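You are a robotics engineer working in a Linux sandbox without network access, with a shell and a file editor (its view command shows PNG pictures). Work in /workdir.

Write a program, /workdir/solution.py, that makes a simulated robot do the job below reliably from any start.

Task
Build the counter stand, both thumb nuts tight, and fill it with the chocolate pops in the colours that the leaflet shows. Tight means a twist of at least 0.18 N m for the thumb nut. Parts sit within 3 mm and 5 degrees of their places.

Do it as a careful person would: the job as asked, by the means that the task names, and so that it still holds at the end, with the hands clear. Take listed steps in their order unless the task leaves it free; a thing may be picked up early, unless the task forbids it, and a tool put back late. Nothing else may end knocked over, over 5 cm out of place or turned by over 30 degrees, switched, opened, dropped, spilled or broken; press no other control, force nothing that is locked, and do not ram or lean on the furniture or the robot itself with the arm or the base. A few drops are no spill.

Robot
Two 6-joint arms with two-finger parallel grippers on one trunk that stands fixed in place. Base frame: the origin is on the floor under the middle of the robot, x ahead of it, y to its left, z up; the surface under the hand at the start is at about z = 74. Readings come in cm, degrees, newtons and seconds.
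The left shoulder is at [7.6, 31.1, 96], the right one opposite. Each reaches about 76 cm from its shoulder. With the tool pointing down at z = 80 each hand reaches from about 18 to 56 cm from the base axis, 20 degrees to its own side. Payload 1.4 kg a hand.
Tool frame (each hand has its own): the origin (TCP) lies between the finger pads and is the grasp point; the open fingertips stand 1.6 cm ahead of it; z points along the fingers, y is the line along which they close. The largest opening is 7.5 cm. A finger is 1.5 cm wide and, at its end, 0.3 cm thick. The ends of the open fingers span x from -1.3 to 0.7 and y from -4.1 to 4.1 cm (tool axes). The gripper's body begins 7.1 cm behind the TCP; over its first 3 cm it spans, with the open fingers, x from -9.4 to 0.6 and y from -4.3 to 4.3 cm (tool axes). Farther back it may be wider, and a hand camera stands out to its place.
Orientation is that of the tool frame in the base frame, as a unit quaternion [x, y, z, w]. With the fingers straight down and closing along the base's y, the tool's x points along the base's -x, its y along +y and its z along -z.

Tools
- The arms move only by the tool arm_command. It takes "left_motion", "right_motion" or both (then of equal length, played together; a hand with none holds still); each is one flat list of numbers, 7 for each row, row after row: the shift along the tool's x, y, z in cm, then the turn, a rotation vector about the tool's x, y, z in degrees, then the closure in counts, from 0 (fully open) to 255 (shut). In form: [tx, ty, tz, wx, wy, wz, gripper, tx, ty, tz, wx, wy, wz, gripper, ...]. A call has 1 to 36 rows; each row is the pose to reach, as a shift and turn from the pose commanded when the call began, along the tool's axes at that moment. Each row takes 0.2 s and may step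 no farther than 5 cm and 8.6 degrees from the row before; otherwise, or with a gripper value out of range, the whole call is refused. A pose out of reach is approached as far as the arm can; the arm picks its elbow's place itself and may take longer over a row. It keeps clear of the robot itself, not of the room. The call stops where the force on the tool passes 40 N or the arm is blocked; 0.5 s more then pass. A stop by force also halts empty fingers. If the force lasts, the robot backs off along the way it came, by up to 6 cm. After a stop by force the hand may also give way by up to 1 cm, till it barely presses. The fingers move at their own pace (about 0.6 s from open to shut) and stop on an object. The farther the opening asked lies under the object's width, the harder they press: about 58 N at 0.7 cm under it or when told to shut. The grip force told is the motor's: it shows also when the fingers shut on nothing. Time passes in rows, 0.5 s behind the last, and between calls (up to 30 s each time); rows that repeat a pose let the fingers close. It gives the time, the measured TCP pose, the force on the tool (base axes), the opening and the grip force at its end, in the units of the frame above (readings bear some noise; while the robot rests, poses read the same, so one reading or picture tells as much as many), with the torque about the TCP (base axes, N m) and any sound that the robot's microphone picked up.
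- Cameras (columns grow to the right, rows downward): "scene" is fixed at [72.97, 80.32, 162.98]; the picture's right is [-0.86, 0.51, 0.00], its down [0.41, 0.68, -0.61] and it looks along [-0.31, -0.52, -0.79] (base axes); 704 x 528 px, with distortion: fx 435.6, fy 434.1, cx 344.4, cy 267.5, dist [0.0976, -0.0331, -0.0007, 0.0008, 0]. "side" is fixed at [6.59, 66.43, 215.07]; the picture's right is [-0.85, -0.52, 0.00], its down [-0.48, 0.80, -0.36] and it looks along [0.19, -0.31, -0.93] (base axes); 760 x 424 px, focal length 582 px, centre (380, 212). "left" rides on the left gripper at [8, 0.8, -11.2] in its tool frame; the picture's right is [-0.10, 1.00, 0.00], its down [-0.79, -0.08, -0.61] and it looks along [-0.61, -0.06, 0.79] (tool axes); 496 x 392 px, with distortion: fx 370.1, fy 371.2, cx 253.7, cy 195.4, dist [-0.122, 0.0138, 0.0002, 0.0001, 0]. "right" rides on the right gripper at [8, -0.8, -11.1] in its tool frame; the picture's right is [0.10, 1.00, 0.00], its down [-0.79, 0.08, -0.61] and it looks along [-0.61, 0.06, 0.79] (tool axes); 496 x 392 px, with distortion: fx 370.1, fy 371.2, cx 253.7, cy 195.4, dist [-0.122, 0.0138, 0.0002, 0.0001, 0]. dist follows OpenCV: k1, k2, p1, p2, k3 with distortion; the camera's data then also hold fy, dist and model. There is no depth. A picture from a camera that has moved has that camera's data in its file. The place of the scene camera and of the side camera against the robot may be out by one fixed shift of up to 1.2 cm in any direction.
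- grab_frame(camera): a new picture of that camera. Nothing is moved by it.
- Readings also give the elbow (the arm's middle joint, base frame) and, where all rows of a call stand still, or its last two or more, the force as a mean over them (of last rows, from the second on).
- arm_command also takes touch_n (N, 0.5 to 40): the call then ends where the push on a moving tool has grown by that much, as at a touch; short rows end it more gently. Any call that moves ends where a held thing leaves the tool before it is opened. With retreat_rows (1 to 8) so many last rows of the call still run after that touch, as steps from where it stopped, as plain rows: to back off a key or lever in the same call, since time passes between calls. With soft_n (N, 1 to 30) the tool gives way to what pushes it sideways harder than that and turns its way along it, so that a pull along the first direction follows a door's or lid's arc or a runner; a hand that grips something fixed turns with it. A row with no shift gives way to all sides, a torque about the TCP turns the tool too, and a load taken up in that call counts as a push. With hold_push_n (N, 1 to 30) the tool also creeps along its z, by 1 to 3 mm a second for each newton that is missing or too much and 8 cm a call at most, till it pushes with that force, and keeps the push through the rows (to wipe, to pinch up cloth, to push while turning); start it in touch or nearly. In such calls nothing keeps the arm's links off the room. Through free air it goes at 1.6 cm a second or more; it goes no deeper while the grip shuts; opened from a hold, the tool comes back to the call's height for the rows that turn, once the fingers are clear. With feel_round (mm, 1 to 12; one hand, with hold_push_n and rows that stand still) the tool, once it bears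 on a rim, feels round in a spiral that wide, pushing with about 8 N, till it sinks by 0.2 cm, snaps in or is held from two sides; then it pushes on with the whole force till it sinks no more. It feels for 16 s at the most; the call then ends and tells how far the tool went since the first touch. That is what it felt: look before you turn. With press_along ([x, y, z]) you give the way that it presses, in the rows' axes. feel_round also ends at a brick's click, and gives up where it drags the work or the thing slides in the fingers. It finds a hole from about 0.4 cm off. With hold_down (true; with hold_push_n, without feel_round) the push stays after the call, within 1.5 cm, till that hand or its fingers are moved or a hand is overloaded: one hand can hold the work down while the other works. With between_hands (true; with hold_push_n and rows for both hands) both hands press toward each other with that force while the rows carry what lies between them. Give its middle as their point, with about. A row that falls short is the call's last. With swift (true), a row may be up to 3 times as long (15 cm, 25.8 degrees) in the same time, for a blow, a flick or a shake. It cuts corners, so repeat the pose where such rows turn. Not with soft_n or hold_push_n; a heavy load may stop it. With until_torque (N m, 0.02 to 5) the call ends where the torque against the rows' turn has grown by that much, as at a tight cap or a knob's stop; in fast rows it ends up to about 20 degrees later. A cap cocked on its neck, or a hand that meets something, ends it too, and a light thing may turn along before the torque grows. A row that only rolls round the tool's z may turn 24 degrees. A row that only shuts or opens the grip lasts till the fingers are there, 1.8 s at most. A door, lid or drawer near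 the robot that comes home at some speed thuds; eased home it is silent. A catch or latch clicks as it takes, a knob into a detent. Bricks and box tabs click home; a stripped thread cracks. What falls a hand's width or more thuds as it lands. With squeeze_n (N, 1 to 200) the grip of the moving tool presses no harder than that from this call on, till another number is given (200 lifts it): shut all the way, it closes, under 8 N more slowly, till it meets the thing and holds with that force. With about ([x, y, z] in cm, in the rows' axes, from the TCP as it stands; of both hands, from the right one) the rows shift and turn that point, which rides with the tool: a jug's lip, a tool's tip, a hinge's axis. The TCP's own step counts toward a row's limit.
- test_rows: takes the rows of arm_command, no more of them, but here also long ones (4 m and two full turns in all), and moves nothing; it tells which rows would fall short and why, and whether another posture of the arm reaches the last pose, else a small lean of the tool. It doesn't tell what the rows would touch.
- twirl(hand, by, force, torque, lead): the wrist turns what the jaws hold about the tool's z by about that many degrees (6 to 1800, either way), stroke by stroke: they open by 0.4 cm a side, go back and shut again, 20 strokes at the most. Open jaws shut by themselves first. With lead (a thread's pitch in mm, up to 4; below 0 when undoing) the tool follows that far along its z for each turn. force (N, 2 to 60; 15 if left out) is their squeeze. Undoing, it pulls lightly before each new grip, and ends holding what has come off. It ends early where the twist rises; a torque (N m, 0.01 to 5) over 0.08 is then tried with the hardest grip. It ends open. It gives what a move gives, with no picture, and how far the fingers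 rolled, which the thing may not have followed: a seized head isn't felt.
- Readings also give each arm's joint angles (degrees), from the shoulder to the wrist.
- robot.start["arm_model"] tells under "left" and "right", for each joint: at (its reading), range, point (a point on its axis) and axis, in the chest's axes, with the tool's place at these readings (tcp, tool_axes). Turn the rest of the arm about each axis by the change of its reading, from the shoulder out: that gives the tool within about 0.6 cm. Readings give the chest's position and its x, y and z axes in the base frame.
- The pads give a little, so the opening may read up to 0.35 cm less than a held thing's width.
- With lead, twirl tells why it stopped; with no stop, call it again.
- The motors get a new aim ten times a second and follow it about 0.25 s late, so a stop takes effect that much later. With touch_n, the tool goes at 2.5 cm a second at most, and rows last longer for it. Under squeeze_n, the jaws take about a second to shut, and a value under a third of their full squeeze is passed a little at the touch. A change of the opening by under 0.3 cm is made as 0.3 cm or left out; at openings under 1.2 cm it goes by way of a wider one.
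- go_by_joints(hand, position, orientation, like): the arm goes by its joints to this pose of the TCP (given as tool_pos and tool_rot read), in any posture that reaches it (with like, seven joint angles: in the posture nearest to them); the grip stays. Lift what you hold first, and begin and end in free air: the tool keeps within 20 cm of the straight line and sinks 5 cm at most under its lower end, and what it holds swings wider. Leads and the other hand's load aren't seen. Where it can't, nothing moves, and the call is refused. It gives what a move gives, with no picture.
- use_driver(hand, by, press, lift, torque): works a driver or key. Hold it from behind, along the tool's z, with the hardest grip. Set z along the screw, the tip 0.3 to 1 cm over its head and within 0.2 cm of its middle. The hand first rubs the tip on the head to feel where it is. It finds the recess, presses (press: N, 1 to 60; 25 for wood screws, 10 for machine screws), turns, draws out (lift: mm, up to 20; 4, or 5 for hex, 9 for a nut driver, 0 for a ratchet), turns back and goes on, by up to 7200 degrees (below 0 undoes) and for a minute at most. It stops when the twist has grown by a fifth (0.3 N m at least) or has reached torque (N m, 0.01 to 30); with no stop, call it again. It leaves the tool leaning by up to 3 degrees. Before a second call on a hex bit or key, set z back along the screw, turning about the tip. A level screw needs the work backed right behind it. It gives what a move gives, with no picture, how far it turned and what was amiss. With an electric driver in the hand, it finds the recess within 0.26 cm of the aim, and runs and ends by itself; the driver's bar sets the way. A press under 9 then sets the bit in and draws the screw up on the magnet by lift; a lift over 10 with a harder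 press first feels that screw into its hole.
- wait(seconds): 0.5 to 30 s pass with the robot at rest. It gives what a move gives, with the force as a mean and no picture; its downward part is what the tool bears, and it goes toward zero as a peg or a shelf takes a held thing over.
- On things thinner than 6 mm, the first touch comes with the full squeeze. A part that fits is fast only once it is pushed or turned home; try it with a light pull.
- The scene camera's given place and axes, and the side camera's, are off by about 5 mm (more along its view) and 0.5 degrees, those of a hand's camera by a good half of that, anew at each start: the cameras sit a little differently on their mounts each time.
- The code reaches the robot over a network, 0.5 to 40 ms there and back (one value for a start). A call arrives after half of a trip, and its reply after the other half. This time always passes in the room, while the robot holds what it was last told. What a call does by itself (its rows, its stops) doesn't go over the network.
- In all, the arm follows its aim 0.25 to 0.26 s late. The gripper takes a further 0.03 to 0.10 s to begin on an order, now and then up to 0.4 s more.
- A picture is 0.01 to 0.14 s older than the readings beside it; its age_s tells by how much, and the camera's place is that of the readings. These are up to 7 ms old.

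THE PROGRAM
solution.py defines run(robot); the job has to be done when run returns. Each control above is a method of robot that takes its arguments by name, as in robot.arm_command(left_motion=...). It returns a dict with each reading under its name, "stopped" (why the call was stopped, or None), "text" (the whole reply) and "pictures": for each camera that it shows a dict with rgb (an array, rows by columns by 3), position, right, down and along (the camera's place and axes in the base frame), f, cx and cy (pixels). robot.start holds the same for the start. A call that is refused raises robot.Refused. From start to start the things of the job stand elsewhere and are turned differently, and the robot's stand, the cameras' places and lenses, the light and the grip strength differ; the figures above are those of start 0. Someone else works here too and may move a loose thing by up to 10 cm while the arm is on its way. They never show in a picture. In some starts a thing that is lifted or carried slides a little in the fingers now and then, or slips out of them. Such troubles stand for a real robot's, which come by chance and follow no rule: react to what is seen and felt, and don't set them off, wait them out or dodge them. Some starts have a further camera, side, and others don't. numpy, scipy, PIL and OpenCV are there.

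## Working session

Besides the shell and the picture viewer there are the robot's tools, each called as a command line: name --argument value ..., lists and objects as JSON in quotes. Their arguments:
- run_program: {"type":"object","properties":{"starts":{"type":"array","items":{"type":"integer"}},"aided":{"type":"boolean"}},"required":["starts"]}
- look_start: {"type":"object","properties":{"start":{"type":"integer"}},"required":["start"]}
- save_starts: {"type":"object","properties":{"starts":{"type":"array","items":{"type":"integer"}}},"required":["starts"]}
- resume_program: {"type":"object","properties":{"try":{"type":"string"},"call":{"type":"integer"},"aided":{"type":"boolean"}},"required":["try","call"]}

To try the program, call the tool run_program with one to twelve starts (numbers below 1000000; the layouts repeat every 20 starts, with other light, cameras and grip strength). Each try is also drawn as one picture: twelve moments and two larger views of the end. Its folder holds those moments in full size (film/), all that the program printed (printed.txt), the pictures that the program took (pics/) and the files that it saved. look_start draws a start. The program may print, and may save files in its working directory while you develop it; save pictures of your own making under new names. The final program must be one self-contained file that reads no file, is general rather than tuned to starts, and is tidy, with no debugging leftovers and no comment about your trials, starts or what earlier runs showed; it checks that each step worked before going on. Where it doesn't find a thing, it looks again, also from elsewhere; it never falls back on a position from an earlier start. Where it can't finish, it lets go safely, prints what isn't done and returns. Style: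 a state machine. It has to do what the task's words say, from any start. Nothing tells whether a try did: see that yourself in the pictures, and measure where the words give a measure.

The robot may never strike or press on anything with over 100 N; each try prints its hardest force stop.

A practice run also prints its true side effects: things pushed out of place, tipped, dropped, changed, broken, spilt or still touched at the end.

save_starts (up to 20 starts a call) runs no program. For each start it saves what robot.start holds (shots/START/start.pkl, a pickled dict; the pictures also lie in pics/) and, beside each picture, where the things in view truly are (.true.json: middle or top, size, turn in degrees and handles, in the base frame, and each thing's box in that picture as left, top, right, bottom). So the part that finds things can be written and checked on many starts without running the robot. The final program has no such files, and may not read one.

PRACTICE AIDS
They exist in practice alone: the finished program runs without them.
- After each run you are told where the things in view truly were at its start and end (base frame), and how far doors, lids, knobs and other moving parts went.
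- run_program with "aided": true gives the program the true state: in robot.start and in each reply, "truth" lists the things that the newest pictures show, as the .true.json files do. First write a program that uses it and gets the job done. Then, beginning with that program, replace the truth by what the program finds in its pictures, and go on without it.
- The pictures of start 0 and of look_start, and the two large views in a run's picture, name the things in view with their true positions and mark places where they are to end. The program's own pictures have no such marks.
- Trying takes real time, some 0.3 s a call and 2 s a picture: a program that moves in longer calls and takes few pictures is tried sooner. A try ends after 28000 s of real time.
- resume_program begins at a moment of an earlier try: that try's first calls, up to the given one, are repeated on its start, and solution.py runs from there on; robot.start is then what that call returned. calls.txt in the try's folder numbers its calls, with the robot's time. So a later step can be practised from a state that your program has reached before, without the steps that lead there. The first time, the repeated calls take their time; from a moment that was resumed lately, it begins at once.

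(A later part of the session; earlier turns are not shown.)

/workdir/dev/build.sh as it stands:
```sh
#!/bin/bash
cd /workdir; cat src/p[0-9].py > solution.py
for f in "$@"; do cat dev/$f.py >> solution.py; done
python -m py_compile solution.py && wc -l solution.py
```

run_program --starts '[120,141,142,143,126,128,129,130,131,132,134,139]' --aided true

```text
start 120: the program ran to its end; ended at 0 s after 0 calls; force stops 0; side effects: none; picture: runs/020_start120/film.png
truly, at the start (base frame, cm): stand base middle [44.3, 21.6, 78.7], turned -89.0 degrees; stand shelf middle [31.0, 20.0, 76.6], turned -90.0 degrees; wooden pillar middle [40.0, 44.7, 76.5], turned -98.0 degrees; wooden pillar middle [49.5, 1.6, 76.5], turned 83.0 degrees; milk chocolate pop middle [26.1, 38.2, 74.9], turned 176.0 degrees; white chocolate pop middle [57.2, 2.5, 74.9], turned -149.0 degrees; ruby chocolate pop middle [27.7, -1.5, 74.9], turned 34.0 degrees; milk chocolate pop middle [44.9, 68.0, 74.9], turned 52.0 degrees; white chocolate pop middle [32.0, 63.6, 74.9], turned 128.0 degrees; ruby chocolate pop middle [41.8, -21.9, 77.2], turned 38.0 degrees; milk chocolate pop middle [26.6, 47.0, 74.9], turned -122.0 degrees; white chocolate pop middle [54.8, 48.4, 74.9], turned 152.0 degrees; ruby chocolate pop middle [48.0, -23.7, 74.9], turned -79.0 degrees; thumb nut middle [63.6, 51.2, 74.8], turned -52.0 degrees; thumb nut middle [44.0, 0.0, 74.8], turned 163.0 degrees; drying block middle [38.7, -16.8, 75.3], turned -95.0 degrees
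truly, at the end (base frame, cm): stand base middle [44.3, 21.6, 78.7], turned -89.0 degrees; stand shelf middle [31.0, 20.0, 76.6], turned -90.0 degrees; wooden pillar middle [40.0, 44.7, 76.5], turned -98.0 degrees; wooden pillar middle [49.5, 1.6, 76.5], turned 83.0 degrees; milk chocolate pop middle [26.1, 38.2, 74.9], turned 176.0 degrees; white chocolate pop middle [57.2, 2.5, 74.9], turned -149.0 degrees; ruby chocolate pop middle [27.7, -1.5, 74.9], turned 34.0 degrees; milk chocolate pop middle [44.9, 68.0, 74.9], turned 52.0 degrees; white chocolate pop middle [32.0, 63.6, 74.9], turned 128.0 degrees; ruby chocolate pop middle [41.8, -21.9, 77.2], turned 38.0 degrees; milk chocolate pop middle [26.6, 47.0, 74.9], turned -122.0 degrees; white chocolate pop middle [54.8, 48.4, 74.9], turned 152.0 degrees; ruby chocolate pop middle [48.0, -23.7, 74.9], turned -79.0 degrees; thumb nut middle [63.6, 51.2, 74.8], turned -52.0 degrees; thumb nut middle [44.0, 0.0, 74.8], turned 163.0 degrees; drying block middle [38.7, -16.8, 75.3], turned -95.0 degrees
er and after(r,m,*a,**k);return r
                                  ~^^^^^^^^
  File "solution.py", line 1242, in set_gap
    self.send(hand, self.aim[hand][None], squeeze_n=squeeze)
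    ~~~~~~~~~^^^^^^^^^^^^^^^^^^^^^^^^^^^^^^^^^^^^^^^^^^^^^^^
  File "solution.py", line 1193, in send
    self.reply = self.robot.arm_command(**{hand + '_motion': rows.ravel().tolist()}, **options)
                 ~~~~~~~~~~~~~~~~~~~~~~^^^^^^^^^^^^^^^^^^^^^^^^^^^^^^^^^^^^^^^^^^^^^^^^^^^^^^^^
  File "solution.py", line 2415, in call
    if s.n>MAXCALLS or s.n>getattr(s,'mark',0)+330: raise Abort
                           ~~~~~~~~~~~~~~~~~~~^~~~
TypeError: unsupported operand type(s) for +: 'function' and 'int'

start 141: the program ran to its end; ended at 0 s after 0 calls; force stops 0; side effects: none; picture: runs/020_start141/film.png
truly, at the start (base frame, cm): stand base middle [48.9, 12.3, 78.7], turned -87.0 degrees; stand shelf middle [34.6, 11.4, 76.6], turned -92.0 degrees; wooden pillar middle [63.1, 26.2, 76.5], turned 59.0 degrees; wooden pillar middle [43.1, -32.2, 76.5], turned 123.0 degrees; milk chocolate pop middle [31.3, 43.5, 74.9], turned -176.0 degrees; white chocolate pop middle [56.8, -11.0, 74.9], turned 146.0 degrees; ruby chocolate pop middle [33.7, -29.8, 74.9], turned -129.0 degrees; milk chocolate pop middle [58.7, 54.9, 74.9], turned -31.0 degrees; white chocolate pop middle [34.9, 31.8, 74.9], turned -109.0 degrees; ruby chocolate pop middle [35.8, -12.4, 74.9], turned 76.0 degrees; milk chocolate pop middle [61.1, 35.0, 74.9], turned -80.0 degrees; white chocolate pop middle [63.3, 13.1, 74.9], turned -41.0 degrees; ruby chocolate pop middle [63.3, -1.4, 74.9], turned -70.0 degrees; thumb nut middle [41.1, 54.9, 74.8], turned -143.0 degrees; thumb nut middle [45.4, -9.3, 74.8], turned 123.0 degrees; drying block middle [46.5, 42.5, 75.3], turned -90.0 degrees
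truly, at the end (base frame, cm): stand base middle [48.9, 12.3, 78.7], turned -87.0 degrees; stand shelf middle [34.6, 11.4, 76.6], turned -92.0 degrees; wooden pillar middle [63.1, 26.2, 76.5], turned 59.0 degrees; wooden pillar middle [43.1, -32.2, 76.5], turned 123.0 degrees; milk chocolate pop middle [31.3, 43.5, 74.9], turned -176.0 degrees; white chocolate pop middle [56.8, -11.0, 74.9], turned 146.0 degrees; ruby chocolate pop middle [33.7, -29.8, 74.9], turned -129.0 degrees; milk chocolate pop middle [58.7, 54.9, 74.9], turned -31.0 degrees; white chocolate pop middle [34.9, 31.8, 74.9], turned -109.0 degrees; ruby chocolate pop middle [35.8, -12.4, 74.9], turned 76.0 degrees; milk chocolate pop middle [61.1, 35.0, 74.9], turned -80.0 degrees; white chocolate pop middle [63.3, 13.1, 74.9], turned -41.0 degrees; ruby chocolate pop middle [63.3, -1.4, 74.9], turned -70.0 degrees; thumb nut middle [41.1, 54.9, 74.8], turned -143.0 degrees; thumb nut middle [45.4, -9.3, 74.8], turned 123.0 degrees; drying block middle [46.5, 42.5, 75.3], turned -90.0 degrees
er and after(r,m,*a,**k);return r
                                  ~^^^^^^^^
  File "solution.py", line 1242, in set_gap
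    self.send(hand, self.aim[hand][None], squeeze_n=squeeze)
    ~~~~~~~~~^^^^^^^^^^^^^^^^^^^^^^^^^^^^^^^^^^^^^^^^^^^^^^^
  File "solution.py", line 1193, in send
    self.reply = self.robot.arm_command(**{hand + '_motion': rows.ravel().tolist()}, **options)
                 ~~~~~~~~~~~~~~~~~~~~~~^^^^^^^^^^^^^^^^^^^^^^^^^^^^^^^^^^^^^^^^^^^^^^^^^^^^^^^^
  File "solution.py", line 2415, in call
    if s.n>MAXCALLS or s.n>getattr(s,'mark',0)+330: raise Abort
                           ~~~~~~~~~~~~~~~~~~~^~~~
TypeError: unsupported operand type(s) for +: 'function' and 'int'

start 142: the program ran to its end; ended at 0 s after 0 calls; force stops 0; side effects: none; picture: runs/020_start142/film.png
truly, at the start (base frame, cm): stand base middle [50.8, 20.6, 78.7], turned -90.0 degrees; stand shelf middle [34.4, 15.0, 76.6], turned -92.0 degrees; wooden pillar middle [61.3, 7.0, 76.5], turned -102.0 degrees; wooden pillar middle [51.3, -22.5, 76.5], turned -75.0 degrees; milk chocolate pop middle [64.5, 28.7, 75.4], turned -63.0 degrees; white chocolate pop middle [36.7, -5.0, 74.9], turned 118.0 degrees; ruby chocolate pop middle [36.5, -26.0, 74.9], turned -94.0 degrees; milk chocolate pop middle [62.0, 40.9, 74.9], turned -99.0 degrees; white chocolate pop middle [32.4, 45.4, 74.9], turned 72.0 degrees; ruby chocolate pop middle [53.2, -5.0, 75.0], turned 42.0 degrees; milk chocolate pop middle [56.7, 47.3, 74.9], turned -101.0 degrees; white chocolate pop middle [48.5, 42.1, 74.9], turned -85.0 degrees; ruby chocolate pop middle [32.7, -19.2, 74.9], turned -137.0 degrees; thumb nut middle [75.4, 45.5, 74.8], turned 127.0 degrees; thumb nut middle [57.3, -3.6, 74.8], turned 40.0 degrees; drying block middle [46.5, -12.5, 75.3], turned -90.0 degrees
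truly, at the end (base frame, cm): stand base middle [50.8, 20.6, 78.7], turned -90.0 degrees; stand shelf middle [34.4, 15.0, 76.6], turned -92.0 degrees; wooden pillar middle [61.3, 7.0, 76.5], turned -102.0 degrees; wooden pillar middle [51.3, -22.5, 76.5], turned -75.0 degrees; milk chocolate pop middle [64.5, 28.7, 75.4], turned -63.0 degrees; white chocolate pop middle [36.7, -5.0, 74.9], turned 118.0 degrees; ruby chocolate pop middle [36.5, -26.0, 74.9], turned -94.0 degrees; milk chocolate pop middle [62.0, 40.9, 74.9], turned -99.0 degrees; white chocolate pop middle [32.4, 45.4, 74.9], turned 72.0 degrees; ruby chocolate pop middle [53.2, -5.0, 75.0], turned 42.0 degrees; milk chocolate pop middle [56.7, 47.3, 74.9], turned -101.0 degrees; white chocolate pop middle [48.5, 42.1, 74.9], turned -85.0 degrees; ruby chocolate pop middle [32.7, -19.2, 74.9], turned -137.0 degrees; thumb nut middle [75.4, 45.5, 74.8], turned 127.0 degrees; thumb nut middle [57.3, -3.6, 74.8], turned 40.0 degrees; drying block middle [46.5, -12.5, 75.3], turned -90.0 degrees
er and after(r,m,*a,**k);return r
                                  ~^^^^^^^^
  File "solution.py", line 1242, in set_gap
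    self.send(hand, self.aim[hand][None], squeeze_n=squeeze)
    ~~~~~~~~~^^^^^^^^^^^^^^^^^^^^^^^^^^^^^^^^^^^^^^^^^^^^^^^
  File "solution.py", line 1193, in send
    self.reply = self.robot.arm_command(**{hand + '_motion': rows.ravel().tolist()}, **options)
                 ~~~~~~~~~~~~~~~~~~~~~~^^^^^^^^^^^^^^^^^^^^^^^^^^^^^^^^^^^^^^^^^^^^^^^^^^^^^^^^
  File "solution.py", line 2415, in call
    if s.n>MAXCALLS or s.n>getattr(s,'mark',0)+330: raise Abort
                           ~~~~~~~~~~~~~~~~~~~^~~~
TypeError: unsupported operand type(s) for +: 'function' and 'int'

start 143: the program ran to its end; ended at 0 s after 0 calls; force stops 0; side effects: none; picture: runs/020_start143/film.png
truly, at the start (base frame, cm): stand base middle [42.5, 28.5, 78.7], turned -91.0 degrees; stand shelf middle [27.7, 27.9, 76.6], turned 90.0 degrees; wooden pillar middle [59.8, 46.5, 76.5], turned -28.0 degrees; wooden pillar middle [36.2, -20.0, 76.5], turned -98.0 degrees; milk chocolate pop middle [37.3, 49.6, 74.9], turned 52.0 degrees; white chocolate pop middle [31.5, 6.7, 74.9], turned -90.0 degrees; ruby chocolate pop middle [47.7, -14.8, 74.9], turned -96.0 degrees; milk chocolate pop middle [56.8, 35.4, 74.9], turned 76.0 degrees; white chocolate pop middle [33.0, 78.0, 74.9], turned -144.0 degrees; ruby chocolate pop middle [62.8, 6.2, 74.9], turned -84.0 degrees; milk chocolate pop middle [45.9, 76.6, 74.9], turned -72.0 degrees; white chocolate pop middle [59.3, 57.5, 74.9], turned 94.0 degrees; ruby chocolate pop middle [55.3, 25.4, 74.9], turned -160.0 degrees; thumb nut middle [56.4, 70.7, 74.8], turned 176.0 degrees; thumb nut middle [40.2, 9.4, 74.8], turned 96.0 degrees; drying block middle [43.5, -4.7, 75.3], turned -86.0 degrees
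truly, at the end (base frame, cm): stand base middle [42.5, 28.5, 78.7], turned -91.0 degrees; stand shelf middle [27.7, 27.9, 76.6], turned 90.0 degrees; wooden pillar middle [59.8, 46.5, 76.5], turned -28.0 degrees; wooden pillar middle [36.2, -20.0, 76.5], turned -98.0 degrees; milk chocolate pop middle [37.3, 49.6, 74.9], turned 52.0 degrees; white chocolate pop middle [31.5, 6.7, 74.9], turned -90.0 degrees; ruby chocolate pop middle [47.7, -14.8, 74.9], turned -96.0 degrees; milk chocolate pop middle [56.8, 35.4, 74.9], turned 76.0 degrees; white chocolate pop middle [33.0, 78.0, 74.9], turned -144.0 degrees; ruby chocolate pop middle [62.8, 6.2, 74.9], turned -84.0 degrees; milk chocolate pop middle [45.9, 76.6, 74.9], turned -72.0 degrees; white chocolate pop middle [59.3, 57.5, 74.9], turned 94.0 degrees; ruby chocolate pop middle [55.3, 25.4, 74.9], turned -160.0 degrees; thumb nut middle [56.4, 70.7, 74.8], turned 176.0 degrees; thumb nut middle [40.2, 9.4, 74.8], turned 96.0 degrees; drying block middle [43.5, -4.7, 75.3], turned -86.0 degrees
er and after(r,m,*a,**k);return r
                                  ~^^^^^^^^
  File "solution.py", line 1242, in set_gap
    self.send(hand, self.aim[hand][None], squeeze_n=squeeze)
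    ~~~~~~~~~^^^^^^^^^^^^^^^^^^^^^^^^^^^^^^^^^^^^^^^^^^^^^^^
  File "solution.py", line 1193, in send
    self.reply = self.robot.arm_command(**{hand + '_motion': rows.ravel().tolist()}, **options)
                 ~~~~~~~~~~~~~~~~~~~~~~^^^^^^^^^^^^^^^^^^^^^^^^^^^^^^^^^^^^^^^^^^^^^^^^^^^^^^^^
  File "solution.py", line 2415, in call
    if s.n>MAXCALLS or s.n>getattr(s,'mark',0)+330: raise Abort
                           ~~~~~~~~~~~~~~~~~~~^~~~
TypeError: unsupported operand type(s) for +: 'function' and 'int'

start 126: the program ran to its end; ended at 0 s after 0 calls; force stops 0; side effects: none; picture: runs/020_start126/film.png
truly, at the start (base frame, cm): stand base middle [48.0, 29.3, 78.7], turned -90.0 degrees; stand shelf middle [34.9, 26.0, 76.6], turned -84.0 degrees; wooden pillar middle [58.9, 37.8, 76.5], turned 8.0 degrees; wooden pillar middle [45.6, -23.9, 76.5], turned -63.0 degrees; milk chocolate pop middle [59.7, 30.8, 74.9], turned 15.0 degrees; white chocolate pop middle [63.7, 1.2, 74.9], turned 7.0 degrees; ruby chocolate pop middle [62.5, 14.9, 74.9], turned -58.0 degrees; milk chocolate pop middle [40.8, 47.9, 76.2], turned -150.0 degrees; white chocolate pop middle [46.0, 73.3, 74.9], turned 9.0 degrees; ruby chocolate pop middle [38.6, -1.1, 74.9], turned -101.0 degrees; milk chocolate pop middle [72.4, 54.3, 74.9], turned 9.0 degrees; white chocolate pop middle [66.5, 53.9, 74.9], turned -140.0 degrees; ruby chocolate pop middle [48.3, -15.7, 74.9], turned -88.0 degrees; thumb nut middle [29.4, 48.7, 74.8], turned 9.0 degrees; thumb nut middle [47.5, 7.1, 74.8], turned -116.0 degrees; drying block middle [46.5, -7.5, 75.3], turned -90.0 degrees
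truly, at the end (base frame, cm): stand base middle [48.0, 29.3, 78.7], turned -90.0 degrees; stand shelf middle [34.9, 26.0, 76.6], turned -84.0 degrees; wooden pillar middle [58.9, 37.8, 76.5], turned 8.0 degrees; wooden pillar middle [45.6, -23.9, 76.5], turned -63.0 degrees; milk chocolate pop middle [59.7, 30.8, 74.9], turned 15.0 degrees; white chocolate pop middle [63.7, 1.2, 74.9], turned 7.0 degrees; ruby chocolate pop middle [62.5, 14.9, 74.9], turned -58.0 degrees; milk chocolate pop middle [40.8, 47.9, 76.2], turned -150.0 degrees; white chocolate pop middle [46.0, 73.3, 74.9], turned 9.0 degrees; ruby chocolate pop middle [38.6, -1.1, 74.9], turned -101.0 degrees; milk chocolate pop middle [72.4, 54.3, 74.9], turned 9.0 degrees; white chocolate pop middle [66.5, 53.9, 74.9], turned -140.0 degrees; ruby chocolate pop middle [48.3, -15.7, 74.9], turned -88.0 degrees; thumb nut middle [29.4, 48.7, 74.8], turned 9.0 degrees; thumb nut middle [47.5, 7.1, 74.8], turned -116.0 degrees; drying block middle [46.5, -7.5, 75.3], turned -90.0 degrees
er and after(r,m,*a,**k);return r
                                  ~^^^^^^^^
  File "solution.py", line 1242, in set_gap
    self.send(hand, self.aim[hand][None], squeeze_n=squeeze)
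    ~~~~~~~~~^^^^^^^^^^^^^^^^^^^^^^^^^^^^^^^^^^^^^^^^^^^^^^^
  File "solution.py", line 1193, in send
    self.reply = self.robot.arm_command(**{hand + '_motion': rows.ravel().tolist()}, **options)
                 ~~~~~~~~~~~~~~~~~~~~~~^^^^^^^^^^^^^^^^^^^^^^^^^^^^^^^^^^^^^^^^^^^^^^^^^^^^^^^^
  File "solution.py", line 2415, in call
    if s.n>MAXCALLS or s.n>getattr(s,'mark',0)+330: raise Abort
                           ~~~~~~~~~~~~~~~~~~~^~~~
TypeError: unsupported operand type(s) for +: 'function' and 'int'

start 128: the program ran to its end; ended at 0 s after 0 calls; force stops 0; side effects: none; picture: runs/020_start128/film.png
truly, at the start (base frame, cm): stand base middle [50.0, 16.2, 78.7], turned -97.0 degrees; stand shelf middle [34.5, 15.7, 76.6], turned -97.0 degrees; wooden pillar middle [37.9, 33.4, 76.5], turned -137.0 degrees; wooden pillar middle [65.2, 10.4, 76.5], turned -57.0 degrees; milk chocolate pop middle [52.0, 59.7, 74.9], turned 119.0 degrees; white chocolate pop middle [62.6, -2.0, 74.9], turned 174.0 degrees; ruby chocolate pop middle [37.9, -5.7, 74.9], turned -14.0 degrees; milk chocolate pop middle [65.1, 46.0, 74.9], turned -99.0 degrees; white chocolate pop middle [41.6, 60.9, 74.9], turned 17.0 degrees; ruby chocolate pop middle [30.4, -9.1, 74.9], turned -22.0 degrees; milk chocolate pop middle [54.2, 53.9, 74.9], turned 86.0 degrees; white chocolate pop middle [36.1, 33.9, 77.7], turned 97.0 degrees; ruby chocolate pop middle [45.7, -35.3, 74.9], turned -174.0 degrees; thumb nut middle [74.4, 54.2, 74.8], turned -153.0 degrees; thumb nut middle [67.2, -17.0, 74.8], turned -141.0 degrees; drying block middle [45.9, 44.3, 75.3], turned -85.0 degrees
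truly, at the end (base frame, cm): stand base middle [50.0, 16.2, 78.7], turned -97.0 degrees; stand shelf middle [34.5, 15.7, 76.6], turned -97.0 degrees; wooden pillar middle [37.9, 33.4, 76.5], turned -137.0 degrees; wooden pillar middle [65.2, 10.4, 76.5], turned -57.0 degrees; milk chocolate pop middle [52.0, 59.7, 74.9], turned 119.0 degrees; white chocolate pop middle [62.6, -2.0, 74.9], turned 174.0 degrees; ruby chocolate pop middle [37.9, -5.7, 74.9], turned -14.0 degrees; milk chocolate pop middle [65.1, 46.0, 74.9], turned -99.0 degrees; white chocolate pop middle [41.6, 60.9, 74.9], turned 17.0 degrees; ruby chocolate pop middle [30.4, -9.1, 74.9], turned -22.0 degrees; milk chocolate pop middle [54.2, 53.9, 74.9], turned 86.0 degrees; white chocolate pop middle [36.1, 33.9, 77.7], turned 97.0 degrees; ruby chocolate pop middle [45.7, -35.3, 74.9], turned -174.0 degrees; thumb nut middle [74.4, 54.2, 74.8], turned -153.0 degrees; thumb nut middle [67.2, -17.0, 74.8], turned -141.0 degrees; drying block middle [45.9, 44.3, 75.3], turned -85.0 degrees
er and after(r,m,*a,**k);return r
                                  ~^^^^^^^^
  File "solution.py", line 1242, in set_gap
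    self.send(hand, self.aim[hand][None], squeeze_n=squeeze)
    ~~~~~~~~~^^^^^^^^^^^^^^^^^^^^^^^^^^^^^^^^^^^^^^^^^^^^^^^
  File "solution.py", line 1193, in send
    self.reply = self.robot.arm_command(**{hand + '_motion': rows.ravel().tolist()}, **options)
                 ~~~~~~~~~~~~~~~~~~~~~~^^^^^^^^^^^^^^^^^^^^^^^^^^^^^^^^^^^^^^^^^^^^^^^^^^^^^^^^
  File "solution.py", line 2415, in call
    if s.n>MAXCALLS or s.n>getattr(s,'mark',0)+330: raise Abort
                           ~~~~~~~~~~~~~~~~~~~^~~~
TypeError: unsupported operand type(s) for +: 'function' and 'int'

start 129: the program ran to its end; ended at 0 s after 0 calls; force stops 0; side effects: none; picture: runs/020_start129/film.png
truly, at the start (base frame, cm): stand base middle [55.0, 13.2, 78.7], turned -92.0 degrees; stand shelf middle [42.9, 14.8, 76.6], turned -88.0 degrees; wooden pillar middle [69.6, 25.0, 76.5], turned -121.0 degrees; wooden pillar middle [48.8, -30.2, 76.5], turned -160.0 degrees; milk chocolate pop middle [73.8, 49.1, 74.9], turned -167.0 degrees; white chocolate pop middle [70.3, -9.7, 74.9], turned -137.0 degrees; ruby chocolate pop middle [40.5, -31.9, 74.9], turned -179.0 degrees; milk chocolate pop middle [54.7, 34.8, 74.9], turned -65.0 degrees; white chocolate pop middle [58.9, 62.0, 74.9], turned 16.0 degrees; ruby chocolate pop middle [68.5, 12.3, 74.9], turned 85.0 degrees; milk chocolate pop middle [44.3, 37.9, 74.9], turned -157.0 degrees; white chocolate pop middle [51.7, 50.1, 79.1], turned -35.0 degrees; ruby chocolate pop middle [36.5, -4.4, 74.9], turned -8.0 degrees; thumb nut middle [37.7, 34.1, 74.8], turned -36.0 degrees; thumb nut middle [48.9, -8.0, 74.8], turned -141.0 degrees; drying block middle [51.5, 47.5, 75.3], turned -90.0 degrees
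truly, at the end (base frame, cm): stand base middle [55.0, 13.2, 78.7], turned -92.0 degrees; stand shelf middle [42.9, 14.8, 76.6], turned -88.0 degrees; wooden pillar middle [69.6, 25.0, 76.5], turned -121.0 degrees; wooden pillar middle [48.8, -30.2, 76.5], turned -160.0 degrees; milk chocolate pop middle [73.8, 49.1, 74.9], turned -167.0 degrees; white chocolate pop middle [70.3, -9.7, 74.9], turned -137.0 degrees; ruby chocolate pop middle [40.5, -31.9, 74.9], turned -179.0 degrees; milk chocolate pop middle [54.7, 34.8, 74.9], turned -65.0 degrees; white chocolate pop middle [58.9, 62.0, 74.9], turned 16.0 degrees; ruby chocolate pop middle [68.5, 12.3, 74.9], turned 85.0 degrees; milk chocolate pop middle [44.3, 37.9, 74.9], turned -157.0 degrees; white chocolate pop middle [51.7, 50.1, 79.1], turned -35.0 degrees; ruby chocolate pop middle [36.5, -4.4, 74.9], turned -8.0 degrees; thumb nut middle [37.7, 34.1, 74.8], turned -36.0 degrees; thumb nut middle [48.9, -8.0, 74.8], turned -141.0 degrees; drying block middle [51.5, 47.5, 75.3], turned -90.0 degrees
er and after(r,m,*a,**k);return r
                                  ~^^^^^^^^
  File "solution.py", line 1242, in set_gap
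    self.send(hand, self.aim[hand][None], squeeze_n=squeeze)
    ~~~~~~~~~^^^^^^^^^^^^^^^^^^^^^^^^^^^^^^^^^^^^^^^^^^^^^^^
  File "solution.py", line 1193, in send
    self.reply = self.robot.arm_command(**{hand + '_motion': rows.ravel().tolist()}, **options)
                 ~~~~~~~~~~~~~~~~~~~~~~^^^^^^^^^^^^^^^^^^^^^^^^^^^^^^^^^^^^^^^^^^^^^^^^^^^^^^^^
  File "solution.py", line 2415, in call
    if s.n>MAXCALLS or s.n>getattr(s,'mark',0)+330: raise Abort
                           ~~~~~~~~~~~~~~~~~~~^~~~
TypeError: unsupported operand type(s) for +: 'function' and 'int'

start 130: the program ran to its end; ended at 0 s after 0 calls; force stops 0; side effects: none; picture: runs/020_start130/film.png
truly, at the start (base frame, cm): stand base middle [50.3, 7.6, 78.7], turned -89.0 degrees; stand shelf middle [37.9, 11.1, 76.6], turned -91.0 degrees; wooden pillar middle [62.5, 34.8, 76.5], turned -145.0 degrees; wooden pillar middle [40.5, -32.8, 76.5], turned 156.0 degrees; milk chocolate pop middle [62.6, 20.0, 74.9], turned 171.0 degrees; white chocolate pop middle [32.0, -8.6, 74.9], turned 120.0 degrees; ruby chocolate pop middle [31.7, -14.6, 74.8], turned 104.0 degrees; milk chocolate pop middle [34.8, 33.0, 74.9], turned -134.0 degrees; white chocolate pop middle [71.5, 43.2, 74.9], turned -122.0 degrees; ruby chocolate pop middle [64.2, 4.7, 74.9], turned -123.0 degrees; milk chocolate pop middle [50.2, 51.7, 75.0], turned -178.0 degrees; white chocolate pop middle [52.0, 30.4, 74.9], turned 33.0 degrees; ruby chocolate pop middle [30.6, -27.3, 74.7], turned 47.0 degrees; thumb nut middle [37.3, 51.1, 74.8], turned 108.0 degrees; thumb nut middle [58.3, -13.0, 74.8], turned 12.0 degrees; drying block middle [46.5, -22.5, 75.3], turned -90.0 degrees
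truly, at the end (base frame, cm): stand base middle [50.3, 7.6, 78.7], turned -89.0 degrees; stand shelf middle [37.9, 11.1, 76.6], turned -91.0 degrees; wooden pillar middle [62.5, 34.8, 76.5], turned -145.0 degrees; wooden pillar middle [40.5, -32.8, 76.5], turned 156.0 degrees; milk chocolate pop middle [62.6, 20.0, 74.9], turned 171.0 degrees; white chocolate pop middle [32.0, -8.6, 74.9], turned 120.0 degrees; ruby chocolate pop middle [31.7, -14.6, 74.8], turned 104.0 degrees; milk chocolate pop middle [34.8, 33.0, 74.9], turned -134.0 degrees; white chocolate pop middle [71.5, 43.2, 74.9], turned -122.0 degrees; ruby chocolate pop middle [64.2, 4.7, 74.9], turned -123.0 degrees; milk chocolate pop middle [50.2, 51.7, 75.0], turned -178.0 degrees; white chocolate pop middle [52.0, 30.4, 74.9], turned 33.0 degrees; ruby chocolate pop middle [30.6, -27.3, 74.7], turned 47.0 degrees; thumb nut middle [37.3, 51.1, 74.8], turned 108.0 degrees; thumb nut middle [58.3, -13.0, 74.8], turned 12.0 degrees; drying block middle [46.5, -22.5, 75.3], turned -90.0 degrees
er and after(r,m,*a,**k);return r
                                  ~^^^^^^^^
  File "solution.py", line 1242, in set_gap
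    self.send(hand, self.aim[hand][None], squeeze_n=squeeze)
    ~~~~~~~~~^^^^^^^^^^^^^^^^^^^^^^^^^^^^^^^^^^^^^^^^^^^^^^^
  File "solution.py", line 1193, in send
    self.reply = self.robot.arm_command(**{hand + '_motion': rows.ravel().tolist()}, **options)
                 ~~~~~~~~~~~~~~~~~~~~~~^^^^^^^^^^^^^^^^^^^^^^^^^^^^^^^^^^^^^^^^^^^^^^^^^^^^^^^^
  File "solution.py", line 2415, in call
    if s.n>MAXCALLS or s.n>getattr(s,'mark',0)+330: raise Abort
                           ~~~~~~~~~~~~~~~~~~~^~~~
TypeError: unsupported operand type(s) for +: 'function' and 'int'

start 131: the program ran to its end; ended at 0 s after 0 calls; force stops 0; side effects: none; picture: runs/020_start131/film.png
truly, at the start (base frame, cm): stand base middle [37.8, 32.0, 78.7], turned 90.0 degrees; stand shelf middle [25.6, 36.5, 76.6], turned -89.0 degrees; wooden pillar middle [54.4, 49.3, 76.5], turned 22.0 degrees; wooden pillar middle [53.3, -8.0, 76.5], turned 9.0 degrees; milk chocolate pop middle [68.9, 56.9, 74.9], turned -149.0 degrees; white chocolate pop middle [20.9, 13.5, 74.7], turned 92.0 degrees; ruby chocolate pop middle [52.1, 22.0, 74.9], turned 69.0 degrees; milk chocolate pop middle [54.8, 37.3, 74.9], turned -54.0 degrees; white chocolate pop middle [57.5, 72.5, 74.9], turned -173.0 degrees; ruby chocolate pop middle [40.8, -4.5, 74.9], turned -88.0 degrees; milk chocolate pop middle [23.8, 58.7, 74.9], turned 50.0 degrees; white chocolate pop middle [46.5, 78.0, 74.9], turned -135.0 degrees; ruby chocolate pop middle [53.5, 8.5, 74.9], turned -107.0 degrees; thumb nut middle [66.1, 67.6, 74.8], turned 139.0 degrees; thumb nut middle [24.2, -9.9, 74.8], turned -50.0 degrees; drying block middle [42.4, 3.5, 75.3], turned -93.0 degrees
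truly, at the end (base frame, cm): stand base middle [37.8, 32.0, 78.7], turned 90.0 degrees; stand shelf middle [25.6, 36.5, 76.6], turned -89.0 degrees; wooden pillar middle [54.4, 49.3, 76.5], turned 22.0 degrees; wooden pillar middle [53.3, -8.0, 76.5], turned 9.0 degrees; milk chocolate pop middle [68.9, 56.9, 74.9], turned -149.0 degrees; white chocolate pop middle [20.9, 13.5, 74.7], turned 92.0 degrees; ruby chocolate pop middle [52.1, 22.0, 74.9], turned 69.0 degrees; milk chocolate pop middle [54.8, 37.3, 74.9], turned -54.0 degrees; white chocolate pop middle [57.5, 72.5, 74.9], turned -173.0 degrees; ruby chocolate pop middle [40.8, -4.5, 74.9], turned -88.0 degrees; milk chocolate pop middle [23.8, 58.7, 74.9], turned 50.0 degrees; white chocolate pop middle [46.5, 78.0, 74.9], turned -135.0 degrees; ruby chocolate pop middle [53.5, 8.5, 74.9], turned -107.0 degrees; thumb nut middle [66.1, 67.6, 74.8], turned 139.0 degrees; thumb nut middle [24.2, -9.9, 74.8], turned -50.0 degrees; drying block middle [42.4, 3.5, 75.3], turned -93.0 degrees
er and after(r,m,*a,**k);return r
                                  ~^^^^^^^^
  File "solution.py", line 1242, in set_gap
    self.send(hand, self.aim[hand][None], squeeze_n=squeeze)
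    ~~~~~~~~~^^^^^^^^^^^^^^^^^^^^^^^^^^^^^^^^^^^^^^^^^^^^^^^
  File "solution.py", line 1193, in send
    self.reply = self.robot.arm_command(**{hand + '_motion': rows.ravel().tolist()}, **options)
                 ~~~~~~~~~~~~~~~~~~~~~~^^^^^^^^^^^^^^^^^^^^^^^^^^^^^^^^^^^^^^^^^^^^^^^^^^^^^^^^
  File "solution.py", line 2415, in call
    if s.n>MAXCALLS or s.n>getattr(s,'mark',0)+330: raise Abort
                           ~~~~~~~~~~~~~~~~~~~^~~~
TypeError: unsupported operand type(s) for +: 'function' and 'int'

start 132: the program ran to its end; ended at 0 s after 0 calls; force stops 0; side effects: none; picture: runs/020_start132/film.png
truly, at the start (base frame, cm): stand base middle [49.8, 29.9, 78.7], turned -80.0 degrees; stand shelf middle [31.0, 33.7, 76.6], turned -90.0 degrees; wooden pillar middle [50.2, 50.0, 76.5], turned -143.0 degrees; wooden pillar middle [58.1, 3.6, 76.5], turned 178.0 degrees; milk chocolate pop middle [46.3, 56.5, 74.9], turned 80.0 degrees; white chocolate pop middle [25.7, -5.3, 74.9], turned 178.0 degrees; ruby chocolate pop middle [51.4, -15.0, 74.9], turned 69.0 degrees; milk chocolate pop middle [60.0, 70.3, 74.9], turned 44.0 degrees; white chocolate pop middle [40.6, 76.7, 74.9], turned 138.0 degrees; ruby chocolate pop middle [48.3, 7.7, 74.9], turned 76.0 degrees; milk chocolate pop middle [58.2, 56.2, 74.9], turned -137.0 degrees; white chocolate pop middle [39.2, 49.8, 74.9], turned 99.0 degrees; ruby chocolate pop middle [40.2, -18.2, 74.9], turned 1.0 degrees; thumb nut middle [36.8, 43.4, 74.8], turned -41.0 degrees; thumb nut middle [39.7, 9.9, 74.8], turned -173.0 degrees; drying block middle [41.5, -2.5, 75.3], turned -90.0 degrees
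truly, at the end (base frame, cm): stand base middle [49.8, 29.9, 78.7], turned -80.0 degrees; stand shelf middle [31.0, 33.7, 76.6], turned -90.0 degrees; wooden pillar middle [50.2, 50.0, 76.5], turned -143.0 degrees; wooden pillar middle [58.1, 3.6, 76.5], turned 178.0 degrees; milk chocolate pop middle [46.3, 56.5, 74.9], turned 80.0 degrees; white chocolate pop middle [25.7, -5.3, 74.9], turned 178.0 degrees; ruby chocolate pop middle [51.4, -15.0, 74.9], turned 69.0 degrees; milk chocolate pop middle [60.0, 70.3, 74.9], turned 44.0 degrees; white chocolate pop middle [40.6, 76.7, 74.9], turned 138.0 degrees; ruby chocolate pop middle [48.3, 7.7, 74.9], turned 76.0 degrees; milk chocolate pop middle [58.2, 56.2, 74.9], turned -137.0 degrees; white chocolate pop middle [39.2, 49.8, 74.9], turned 99.0 degrees; ruby chocolate pop middle [40.2, -18.2, 74.9], turned 1.0 degrees; thumb nut middle [36.8, 43.4, 74.8], turned -41.0 degrees; thumb nut middle [39.7, 9.9, 74.8], turned -173.0 degrees; drying block middle [41.5, -2.5, 75.3], turned -90.0 degrees
er and after(r,m,*a,**k);return r
                                  ~^^^^^^^^
  File "solution.py", line 1242, in set_gap
    self.send(hand, self.aim[hand][None], squeeze_n=squeeze)
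    ~~~~~~~~~^^^^^^^^^^^^^^^^^^^^^^^^^^^^^^^^^^^^^^^^^^^^^^^
  File "solution.py", line 1193, in send
    self.reply = self.robot.arm_command(**{hand + '_motion': rows.ravel().tolist()}, **options)
                 ~~~~~~~~~~~~~~~~~~~~~~^^^^^^^^^^^^^^^^^^^^^^^^^^^^^^^^^^^^^^^^^^^^^^^^^^^^^^^^
  File "solution.py", line 2415, in call
    if s.n>MAXCALLS or s.n>getattr(s,'mark',0)+330: raise Abort
                           ~~~~~~~~~~~~~~~~~~~^~~~
TypeError: unsupported operand type(s) for +: 'function' and 'int'

start 134: the program ran to its end; ended at 0 s after 0 calls; force stops 0; side effects: none; picture: runs/020_start134/film.png
truly, at the start (base frame, cm): stand base middle [49.0, 25.0, 78.7], turned -90.0 degrees; stand shelf middle [37.1, 23.2, 76.6], turned -87.0 degrees; wooden pillar middle [59.1, 16.7, 76.5], turned 66.0 degrees; wooden pillar middle [50.9, 3.0, 76.5], turned 19.0 degrees; milk chocolate pop middle [46.6, 48.3, 74.9], turned 101.0 degrees; white chocolate pop middle [40.1, -20.9, 74.9], turned 111.0 degrees; ruby chocolate pop middle [51.4, -19.5, 74.9], turned 60.0 degrees; milk chocolate pop middle [63.5, 27.2, 74.9], turned -172.0 degrees; white chocolate pop middle [33.8, 44.5, 74.9], turned 121.0 degrees; ruby chocolate pop middle [47.7, -13.0, 74.9], turned -110.0 degrees; milk chocolate pop middle [76.2, 48.7, 74.9], turned 52.0 degrees; white chocolate pop middle [66.2, 44.5, 74.9], turned -177.0 degrees; ruby chocolate pop middle [68.0, -15.5, 74.9], turned -65.0 degrees; thumb nut middle [48.0, 71.1, 74.8], turned 69.0 degrees; thumb nut middle [44.0, 4.9, 74.8], turned 173.0 degrees; drying block middle [48.3, -6.3, 75.3], turned -93.0 degrees
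truly, at the end (base frame, cm): stand base middle [49.0, 25.0, 78.7], turned -90.0 degrees; stand shelf middle [37.1, 23.2, 76.6], turned -87.0 degrees; wooden pillar middle [59.1, 16.7, 76.5], turned 66.0 degrees; wooden pillar middle [50.9, 3.0, 76.5], turned 19.0 degrees; milk chocolate pop middle [46.6, 48.3, 74.9], turned 101.0 degrees; white chocolate pop middle [40.1, -20.9, 74.9], turned 111.0 degrees; ruby chocolate pop middle [51.4, -19.5, 74.9], turned 60.0 degrees; milk chocolate pop middle [63.5, 27.2, 74.9], turned -172.0 degrees; white chocolate pop middle [33.8, 44.5, 74.9], turned 121.0 degrees; ruby chocolate pop middle [47.7, -13.0, 74.9], turned -110.0 degrees; milk chocolate pop middle [76.2, 48.7, 74.9], turned 52.0 degrees; white chocolate pop middle [66.2, 44.5, 74.9], turned -177.0 degrees; ruby chocolate pop middle [68.0, -15.5, 74.9], turned -65.0 degrees; thumb nut middle [48.0, 71.1, 74.8], turned 69.0 degrees; thumb nut middle [44.0, 4.9, 74.8], turned 173.0 degrees; drying block middle [48.3, -6.3, 75.3], turned -93.0 degrees
er and after(r,m,*a,**k);return r
                                  ~^^^^^^^^
  File "solution.py", line 1242, in set_gap
    self.send(hand, self.aim[hand][None], squeeze_n=squeeze)
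    ~~~~~~~~~^^^^^^^^^^^^^^^^^^^^^^^^^^^^^^^^^^^^^^^^^^^^^^^
  File "solution.py", line 1193, in send
    self.reply = self.robot.arm_command(**{hand + '_motion': rows.ravel().tolist()}, **options)
                 ~~~~~~~~~~~~~~~~~~~~~~^^^^^^^^^^^^^^^^^^^^^^^^^^^^^^^^^^^^^^^^^^^^^^^^^^^^^^^^
  File "solution.py", line 2415, in call
    if s.n>MAXCALLS or s.n>getattr(s,'mark',0)+330: raise Abort
                           ~~~~~~~~~~~~~~~~~~~^~~~
TypeError: unsupported operand type(s) for +: 'function' and 'int'

start 139: the program ran to its end; ended at 0 s after 0 calls; force stops 0; side effects: none; picture: runs/020_start139/film.png
truly, at the start (base frame, cm): stand base middle [44.0, 10.0, 78.7], turned -90.0 degrees; stand shelf middle [30.9, 14.6, 76.6], turned -96.0 degrees; wooden pillar middle [59.1, 18.2, 76.5], turned 6.0 degrees; wooden pillar middle [57.1, 7.3, 76.5], turned -27.0 degrees; milk chocolate pop middle [46.0, 56.7, 74.9], turned 79.0 degrees; white chocolate pop middle [26.8, -21.3, 74.9], turned -8.0 degrees; ruby chocolate pop middle [59.7, -3.6, 74.9], turned -168.0 degrees; milk chocolate pop middle [48.2, 35.8, 76.2], turned 17.0 degrees; white chocolate pop middle [31.1, 53.0, 74.9], turned 169.0 degrees; ruby chocolate pop middle [30.8, -11.3, 74.9], turned -56.0 degrees; milk chocolate pop middle [40.5, 54.8, 74.9], turned -67.0 degrees; white chocolate pop middle [64.5, 36.3, 74.9], turned -171.0 degrees; ruby chocolate pop middle [52.3, -9.0, 75.2], turned 27.0 degrees; thumb nut middle [57.4, 28.5, 74.8], turned 55.0 degrees; thumb nut middle [38.5, -11.3, 74.8], turned 164.0 degrees; drying block middle [41.5, -22.5, 75.3], turned -90.0 degrees
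truly, at the end (base frame, cm): stand base middle [44.0, 10.0, 78.7], turned -90.0 degrees; stand shelf middle [30.9, 14.6, 76.6], turned -96.0 degrees; wooden pillar middle [59.1, 18.2, 76.5], turned 6.0 degrees; wooden pillar middle [57.1, 7.3, 76.5], turned -27.0 degrees; milk chocolate pop middle [46.0, 56.7, 74.9], turned 79.0 degrees; white chocolate pop middle [26.8, -21.3, 74.9], turned -8.0 degrees; ruby chocolate pop middle [59.7, -3.6, 74.9], turned -168.0 degrees; milk chocolate pop middle [48.2, 35.8, 76.2], turned 17.0 degrees; white chocolate pop middle [31.1, 53.0, 74.9], turned 169.0 degrees; ruby chocolate pop middle [30.8, -11.3, 74.9], turned -56.0 degrees; milk chocolate pop middle [40.5, 54.8, 74.9], turned -67.0 degrees; white chocolate pop middle [64.5, 36.3, 74.9], turned -171.0 degrees; ruby chocolate pop middle [52.3, -9.0, 75.2], turned 27.0 degrees; thumb nut middle [57.4, 28.5, 74.8], turned 55.0 degrees; thumb nut middle [38.5, -11.3, 74.8], turned 164.0 degrees; drying block middle [41.5, -22.5, 75.3], turned -90.0 degrees
er and after(r,m,*a,**k);return r
                                  ~^^^^^^^^
  File "solution.py", line 1242, in set_gap
    self.send(hand, self.aim[hand][None], squeeze_n=squeeze)
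    ~~~~~~~~~^^^^^^^^^^^^^^^^^^^^^^^^^^^^^^^^^^^^^^^^^^^^^^^
  File "solution.py", line 1193, in send
    self.reply = self.robot.arm_command(**{hand + '_motion': rows.ravel().tolist()}, **options)
                 ~~~~~~~~~~~~~~~~~~~~~~^^^^^^^^^^^^^^^^^^^^^^^^^^^^^^^^^^^^^^^^^^^^^^^^^^^^^^^^
  File "solution.py", line 2415, in call
    if s.n>MAXCALLS or s.n>getattr(s,'mark',0)+330: raise Abort
                           ~~~~~~~~~~~~~~~~~~~^~~~
TypeError: unsupported operand type(s) for +: 'function' and 'int'
```

```bash
cd /workdir/dev; sed -i 's/s.log=\[(.start.,{},robot.start)\];s.n=0;/&s.mark=0;/' dbg.py; grep -c "s.mark=0" dbg.py; ./build.sh dbg x9; sed -n '/^class Calibration/,$p' ../src/p1.py ../src/p[23].py | head -120; grep -n "^class Calibration" ../src/*.py
```

```text
1
2528 solution.py
class Calibration:
    """Where the hands and their cameras truly are, learnt from their views of the stand's base.

    The 25 numbers of an arm: joint zeroes, sag of four joints per cm of lever, twist of the arm's
    mount, shift of the tool, twist of the camera on the tool.
    """
    MEAN = np.hstack([np.zeros(6), [0.008, 0.002, 0.04, 0.017], np.zeros(15)])
    SIGMA = np.hstack([[0.2] * 3, [2.5] * 3, [0.008, 0.006, 0.015, 0.015], [0.47] * 3, [0.63] * 3,
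                       [0.08] * 3, [0.22] * 3, [0.26] * 3])
    SCATTER = spread([0.08] * 3, [0.05] * 3)
    Sight = namedtuple('Sight', 'hand q camera weight place')

    def __init__(self):
        self.errors = {hand: self.MEAN.copy() for hand in HANDS}
        self.doubt = {hand: spread(self.SIGMA) for hand in HANDS}
        self.finger_sights = {hand: [] for hand in HANDS}
        self.sights, self.places, self.drifts = [], [], []
        self.place_doubt = np.zeros((3, 3))

    @property
    def stand(self):
        return flat(*self.places[-1])

    def new_place(self, drift, place=None):
        """From now on the stand may be off its last place by about drift cm."""
        self.places.append(self.places[-1] if place is None else place)
        self.drifts.append(drift * np.array([1, 1, 3]))
        self.place_doubt = spread(self.drifts[-1] if place is None else np.zeros(3))

    @staticmethod
    def joint_error(hand, q, e):
        frames = joint_frames(hand, q)
        weight = apply(frames[5], [6, 0, 0])
        levers = vec(0, *[np.cross(weight - frames[j][..., :3, 3], frames[j][..., :3, :3] @ JOINT_AXES[j])[..., 2]
                          for j in range(1, 5)], 0)
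        return e[..., :6] + levers * vec(0, *np.moveaxis(e[..., 6:10], -1, 0), 0)

    @staticmethod
    def mount(hand, e):
        return twisted(pose(p=shoulder(hand)), e[..., 10:16]) @ pose(p=-shoulder(hand))

    def tool(self, hand, q, e=None):
        e = self.errors[hand] if e is None else e
        return self.mount(hand, e) @ forward(hand, q + self.joint_error(hand, q, e)) @ pose(p=e[..., 16:19])

    def lens(self, hand, e=None):
        """The camera's pose in the tool's frame."""
        return twisted(camera_mount(hand), (self.errors[hand] if e is None else e)[..., 19:25])

    def camera(self, hand, q, e=None):
        return self.tool(hand, q, e) @ self.lens(hand, e)

    def joints(self, hand, T):
        """The joint readings at which the tool truly has the poses T, and their leeway."""
        e = self.errors[hand]
        q, stretch = inverse(hand, inv(self.mount(hand, e)) @ T @ pose(p=-e[16:19]))
        q = q - self.joint_error(hand, q - e[:6], e)
        return q, leeway(q, stretch)

    def camera_doubt(self, hand, q):
        """Covariance of the twist by which the camera may be off against the stand."""
        camera = self.camera(hand, q)
        J = twist_to(camera, self.camera(hand, q, self.errors[hand] + 1e-3 * np.eye(25))).T / 1e-3
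        doubt = J @ self.doubt[hand] @ J.T + self.SCATTER
        if self.places:
            J = twist_to(camera, flat(*(self.places[-1] + 1e-3 * np.eye(3)).T) @ inv(self.stand) @ camera).T / 1e-3
            doubt += J @ self.place_doubt @ J.T
        return doubt

    def add_sight(self, hand, q, camera, weight):
        """Takes in a measured camera pose with its information matrix."""
        weight = weight @ np.linalg.inv(np.eye(6) + self.SCATTER @ weight)
        self.sights.append(self.Sight(hand, q, inv(self.stand) @ camera, weight, len(self.places) - 1))
        self.solve()

    def solve(self):
        size = 50 + 3 * len(self.places)
        for _ in range(3):
            H, g = np.eye(size) / 20.0 ** 2, np.zeros(size)
            for k in range(1, len(self.places)):
                at, J = 47 + 3 * k + np.arange(6), np.hstack([np.eye(3), -np.eye(3)]) / self.drifts[k][:, None]
                H[np.ix_(at, at)] += J.T @ J
                g[at] -= J.T @ J @ np.hstack(self.places[k - 1:k + 1])
            for k, hand in enumerate(HANDS):
                own, e = np.arange(25) + 25 * k, self.errors[hand]
                H[own, own] += 1 / self.SIGMA ** 2
                g[own] += (self.MEAN - e) / self.SIGMA ** 2
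                for twist, weight in self.finger_sights[hand]:
                    H[np.ix_(own[19:], own[19:])] += weight
                    g[own[19:]] += weight @ (twist - e[19:])
                sights = [s for s in self.sights if s.hand == hand]
                if not sights:
                    continue
                q, relative = np.array([s.q for s in sights]), np.array([s.camera for s in sights])
                places = np.array([self.places[s.place] for s in sights])
                model, seen = self.camera(hand, q), flat(*places.T) @ relative
                by_error = twist_to(model[:, None], self.camera(hand, q[:, None], e + 1e-3 * np.eye(25)))
                nudged = flat(*np.moveaxis(places[:, None] + 1e-3 * np.eye(3), -1, 0)) @ relative[:, None]
                slopes = np.concatenate([by_error, twist_to(nudged, seen[:, None])], 1) / 1e-3
                for s, J, miss in zip(sights, slopes, twist_to(model, seen)):
                    W = s.weight / (1 + (miss @ s.weight @ miss / 25 if len(sights) > 4 else 0))
                    at = np.hstack([own, 50 + 3 * s.place + np.arange(3)])
                    H[np.ix_(at, at)] += J @ W @ J.T
                    g[at] += J @ W @ miss
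            step = np.linalg.solve(H, g)
            self.places = list(np.array(self.places) + step[50:].reshape(-1, 3))
            for k, hand in enumerate(HANDS):
                self.errors[hand] = self.errors[hand] + step[25 * k:25 * k + 25]
        for k, hand in enumerate(HANDS):
            own = slice(25 * k, 25 * k + 25)
            self.doubt[hand] = np.linalg.inv(H[own, own])
        self.place_doubt = np.linalg.inv(H[-3:, -3:])


# -------------------------------------------------------------------------------------- shapes

# A convex piece of a thing: the hull of its corners, grown by a radius; the colour of the piece;
# the colour against which its outline counts (None: any other); the spacing of outline samples.
Piece = namedtuple('Piece', 'corners radius colour ground spacing')

../src/p1.py:177:class Calibration:
```

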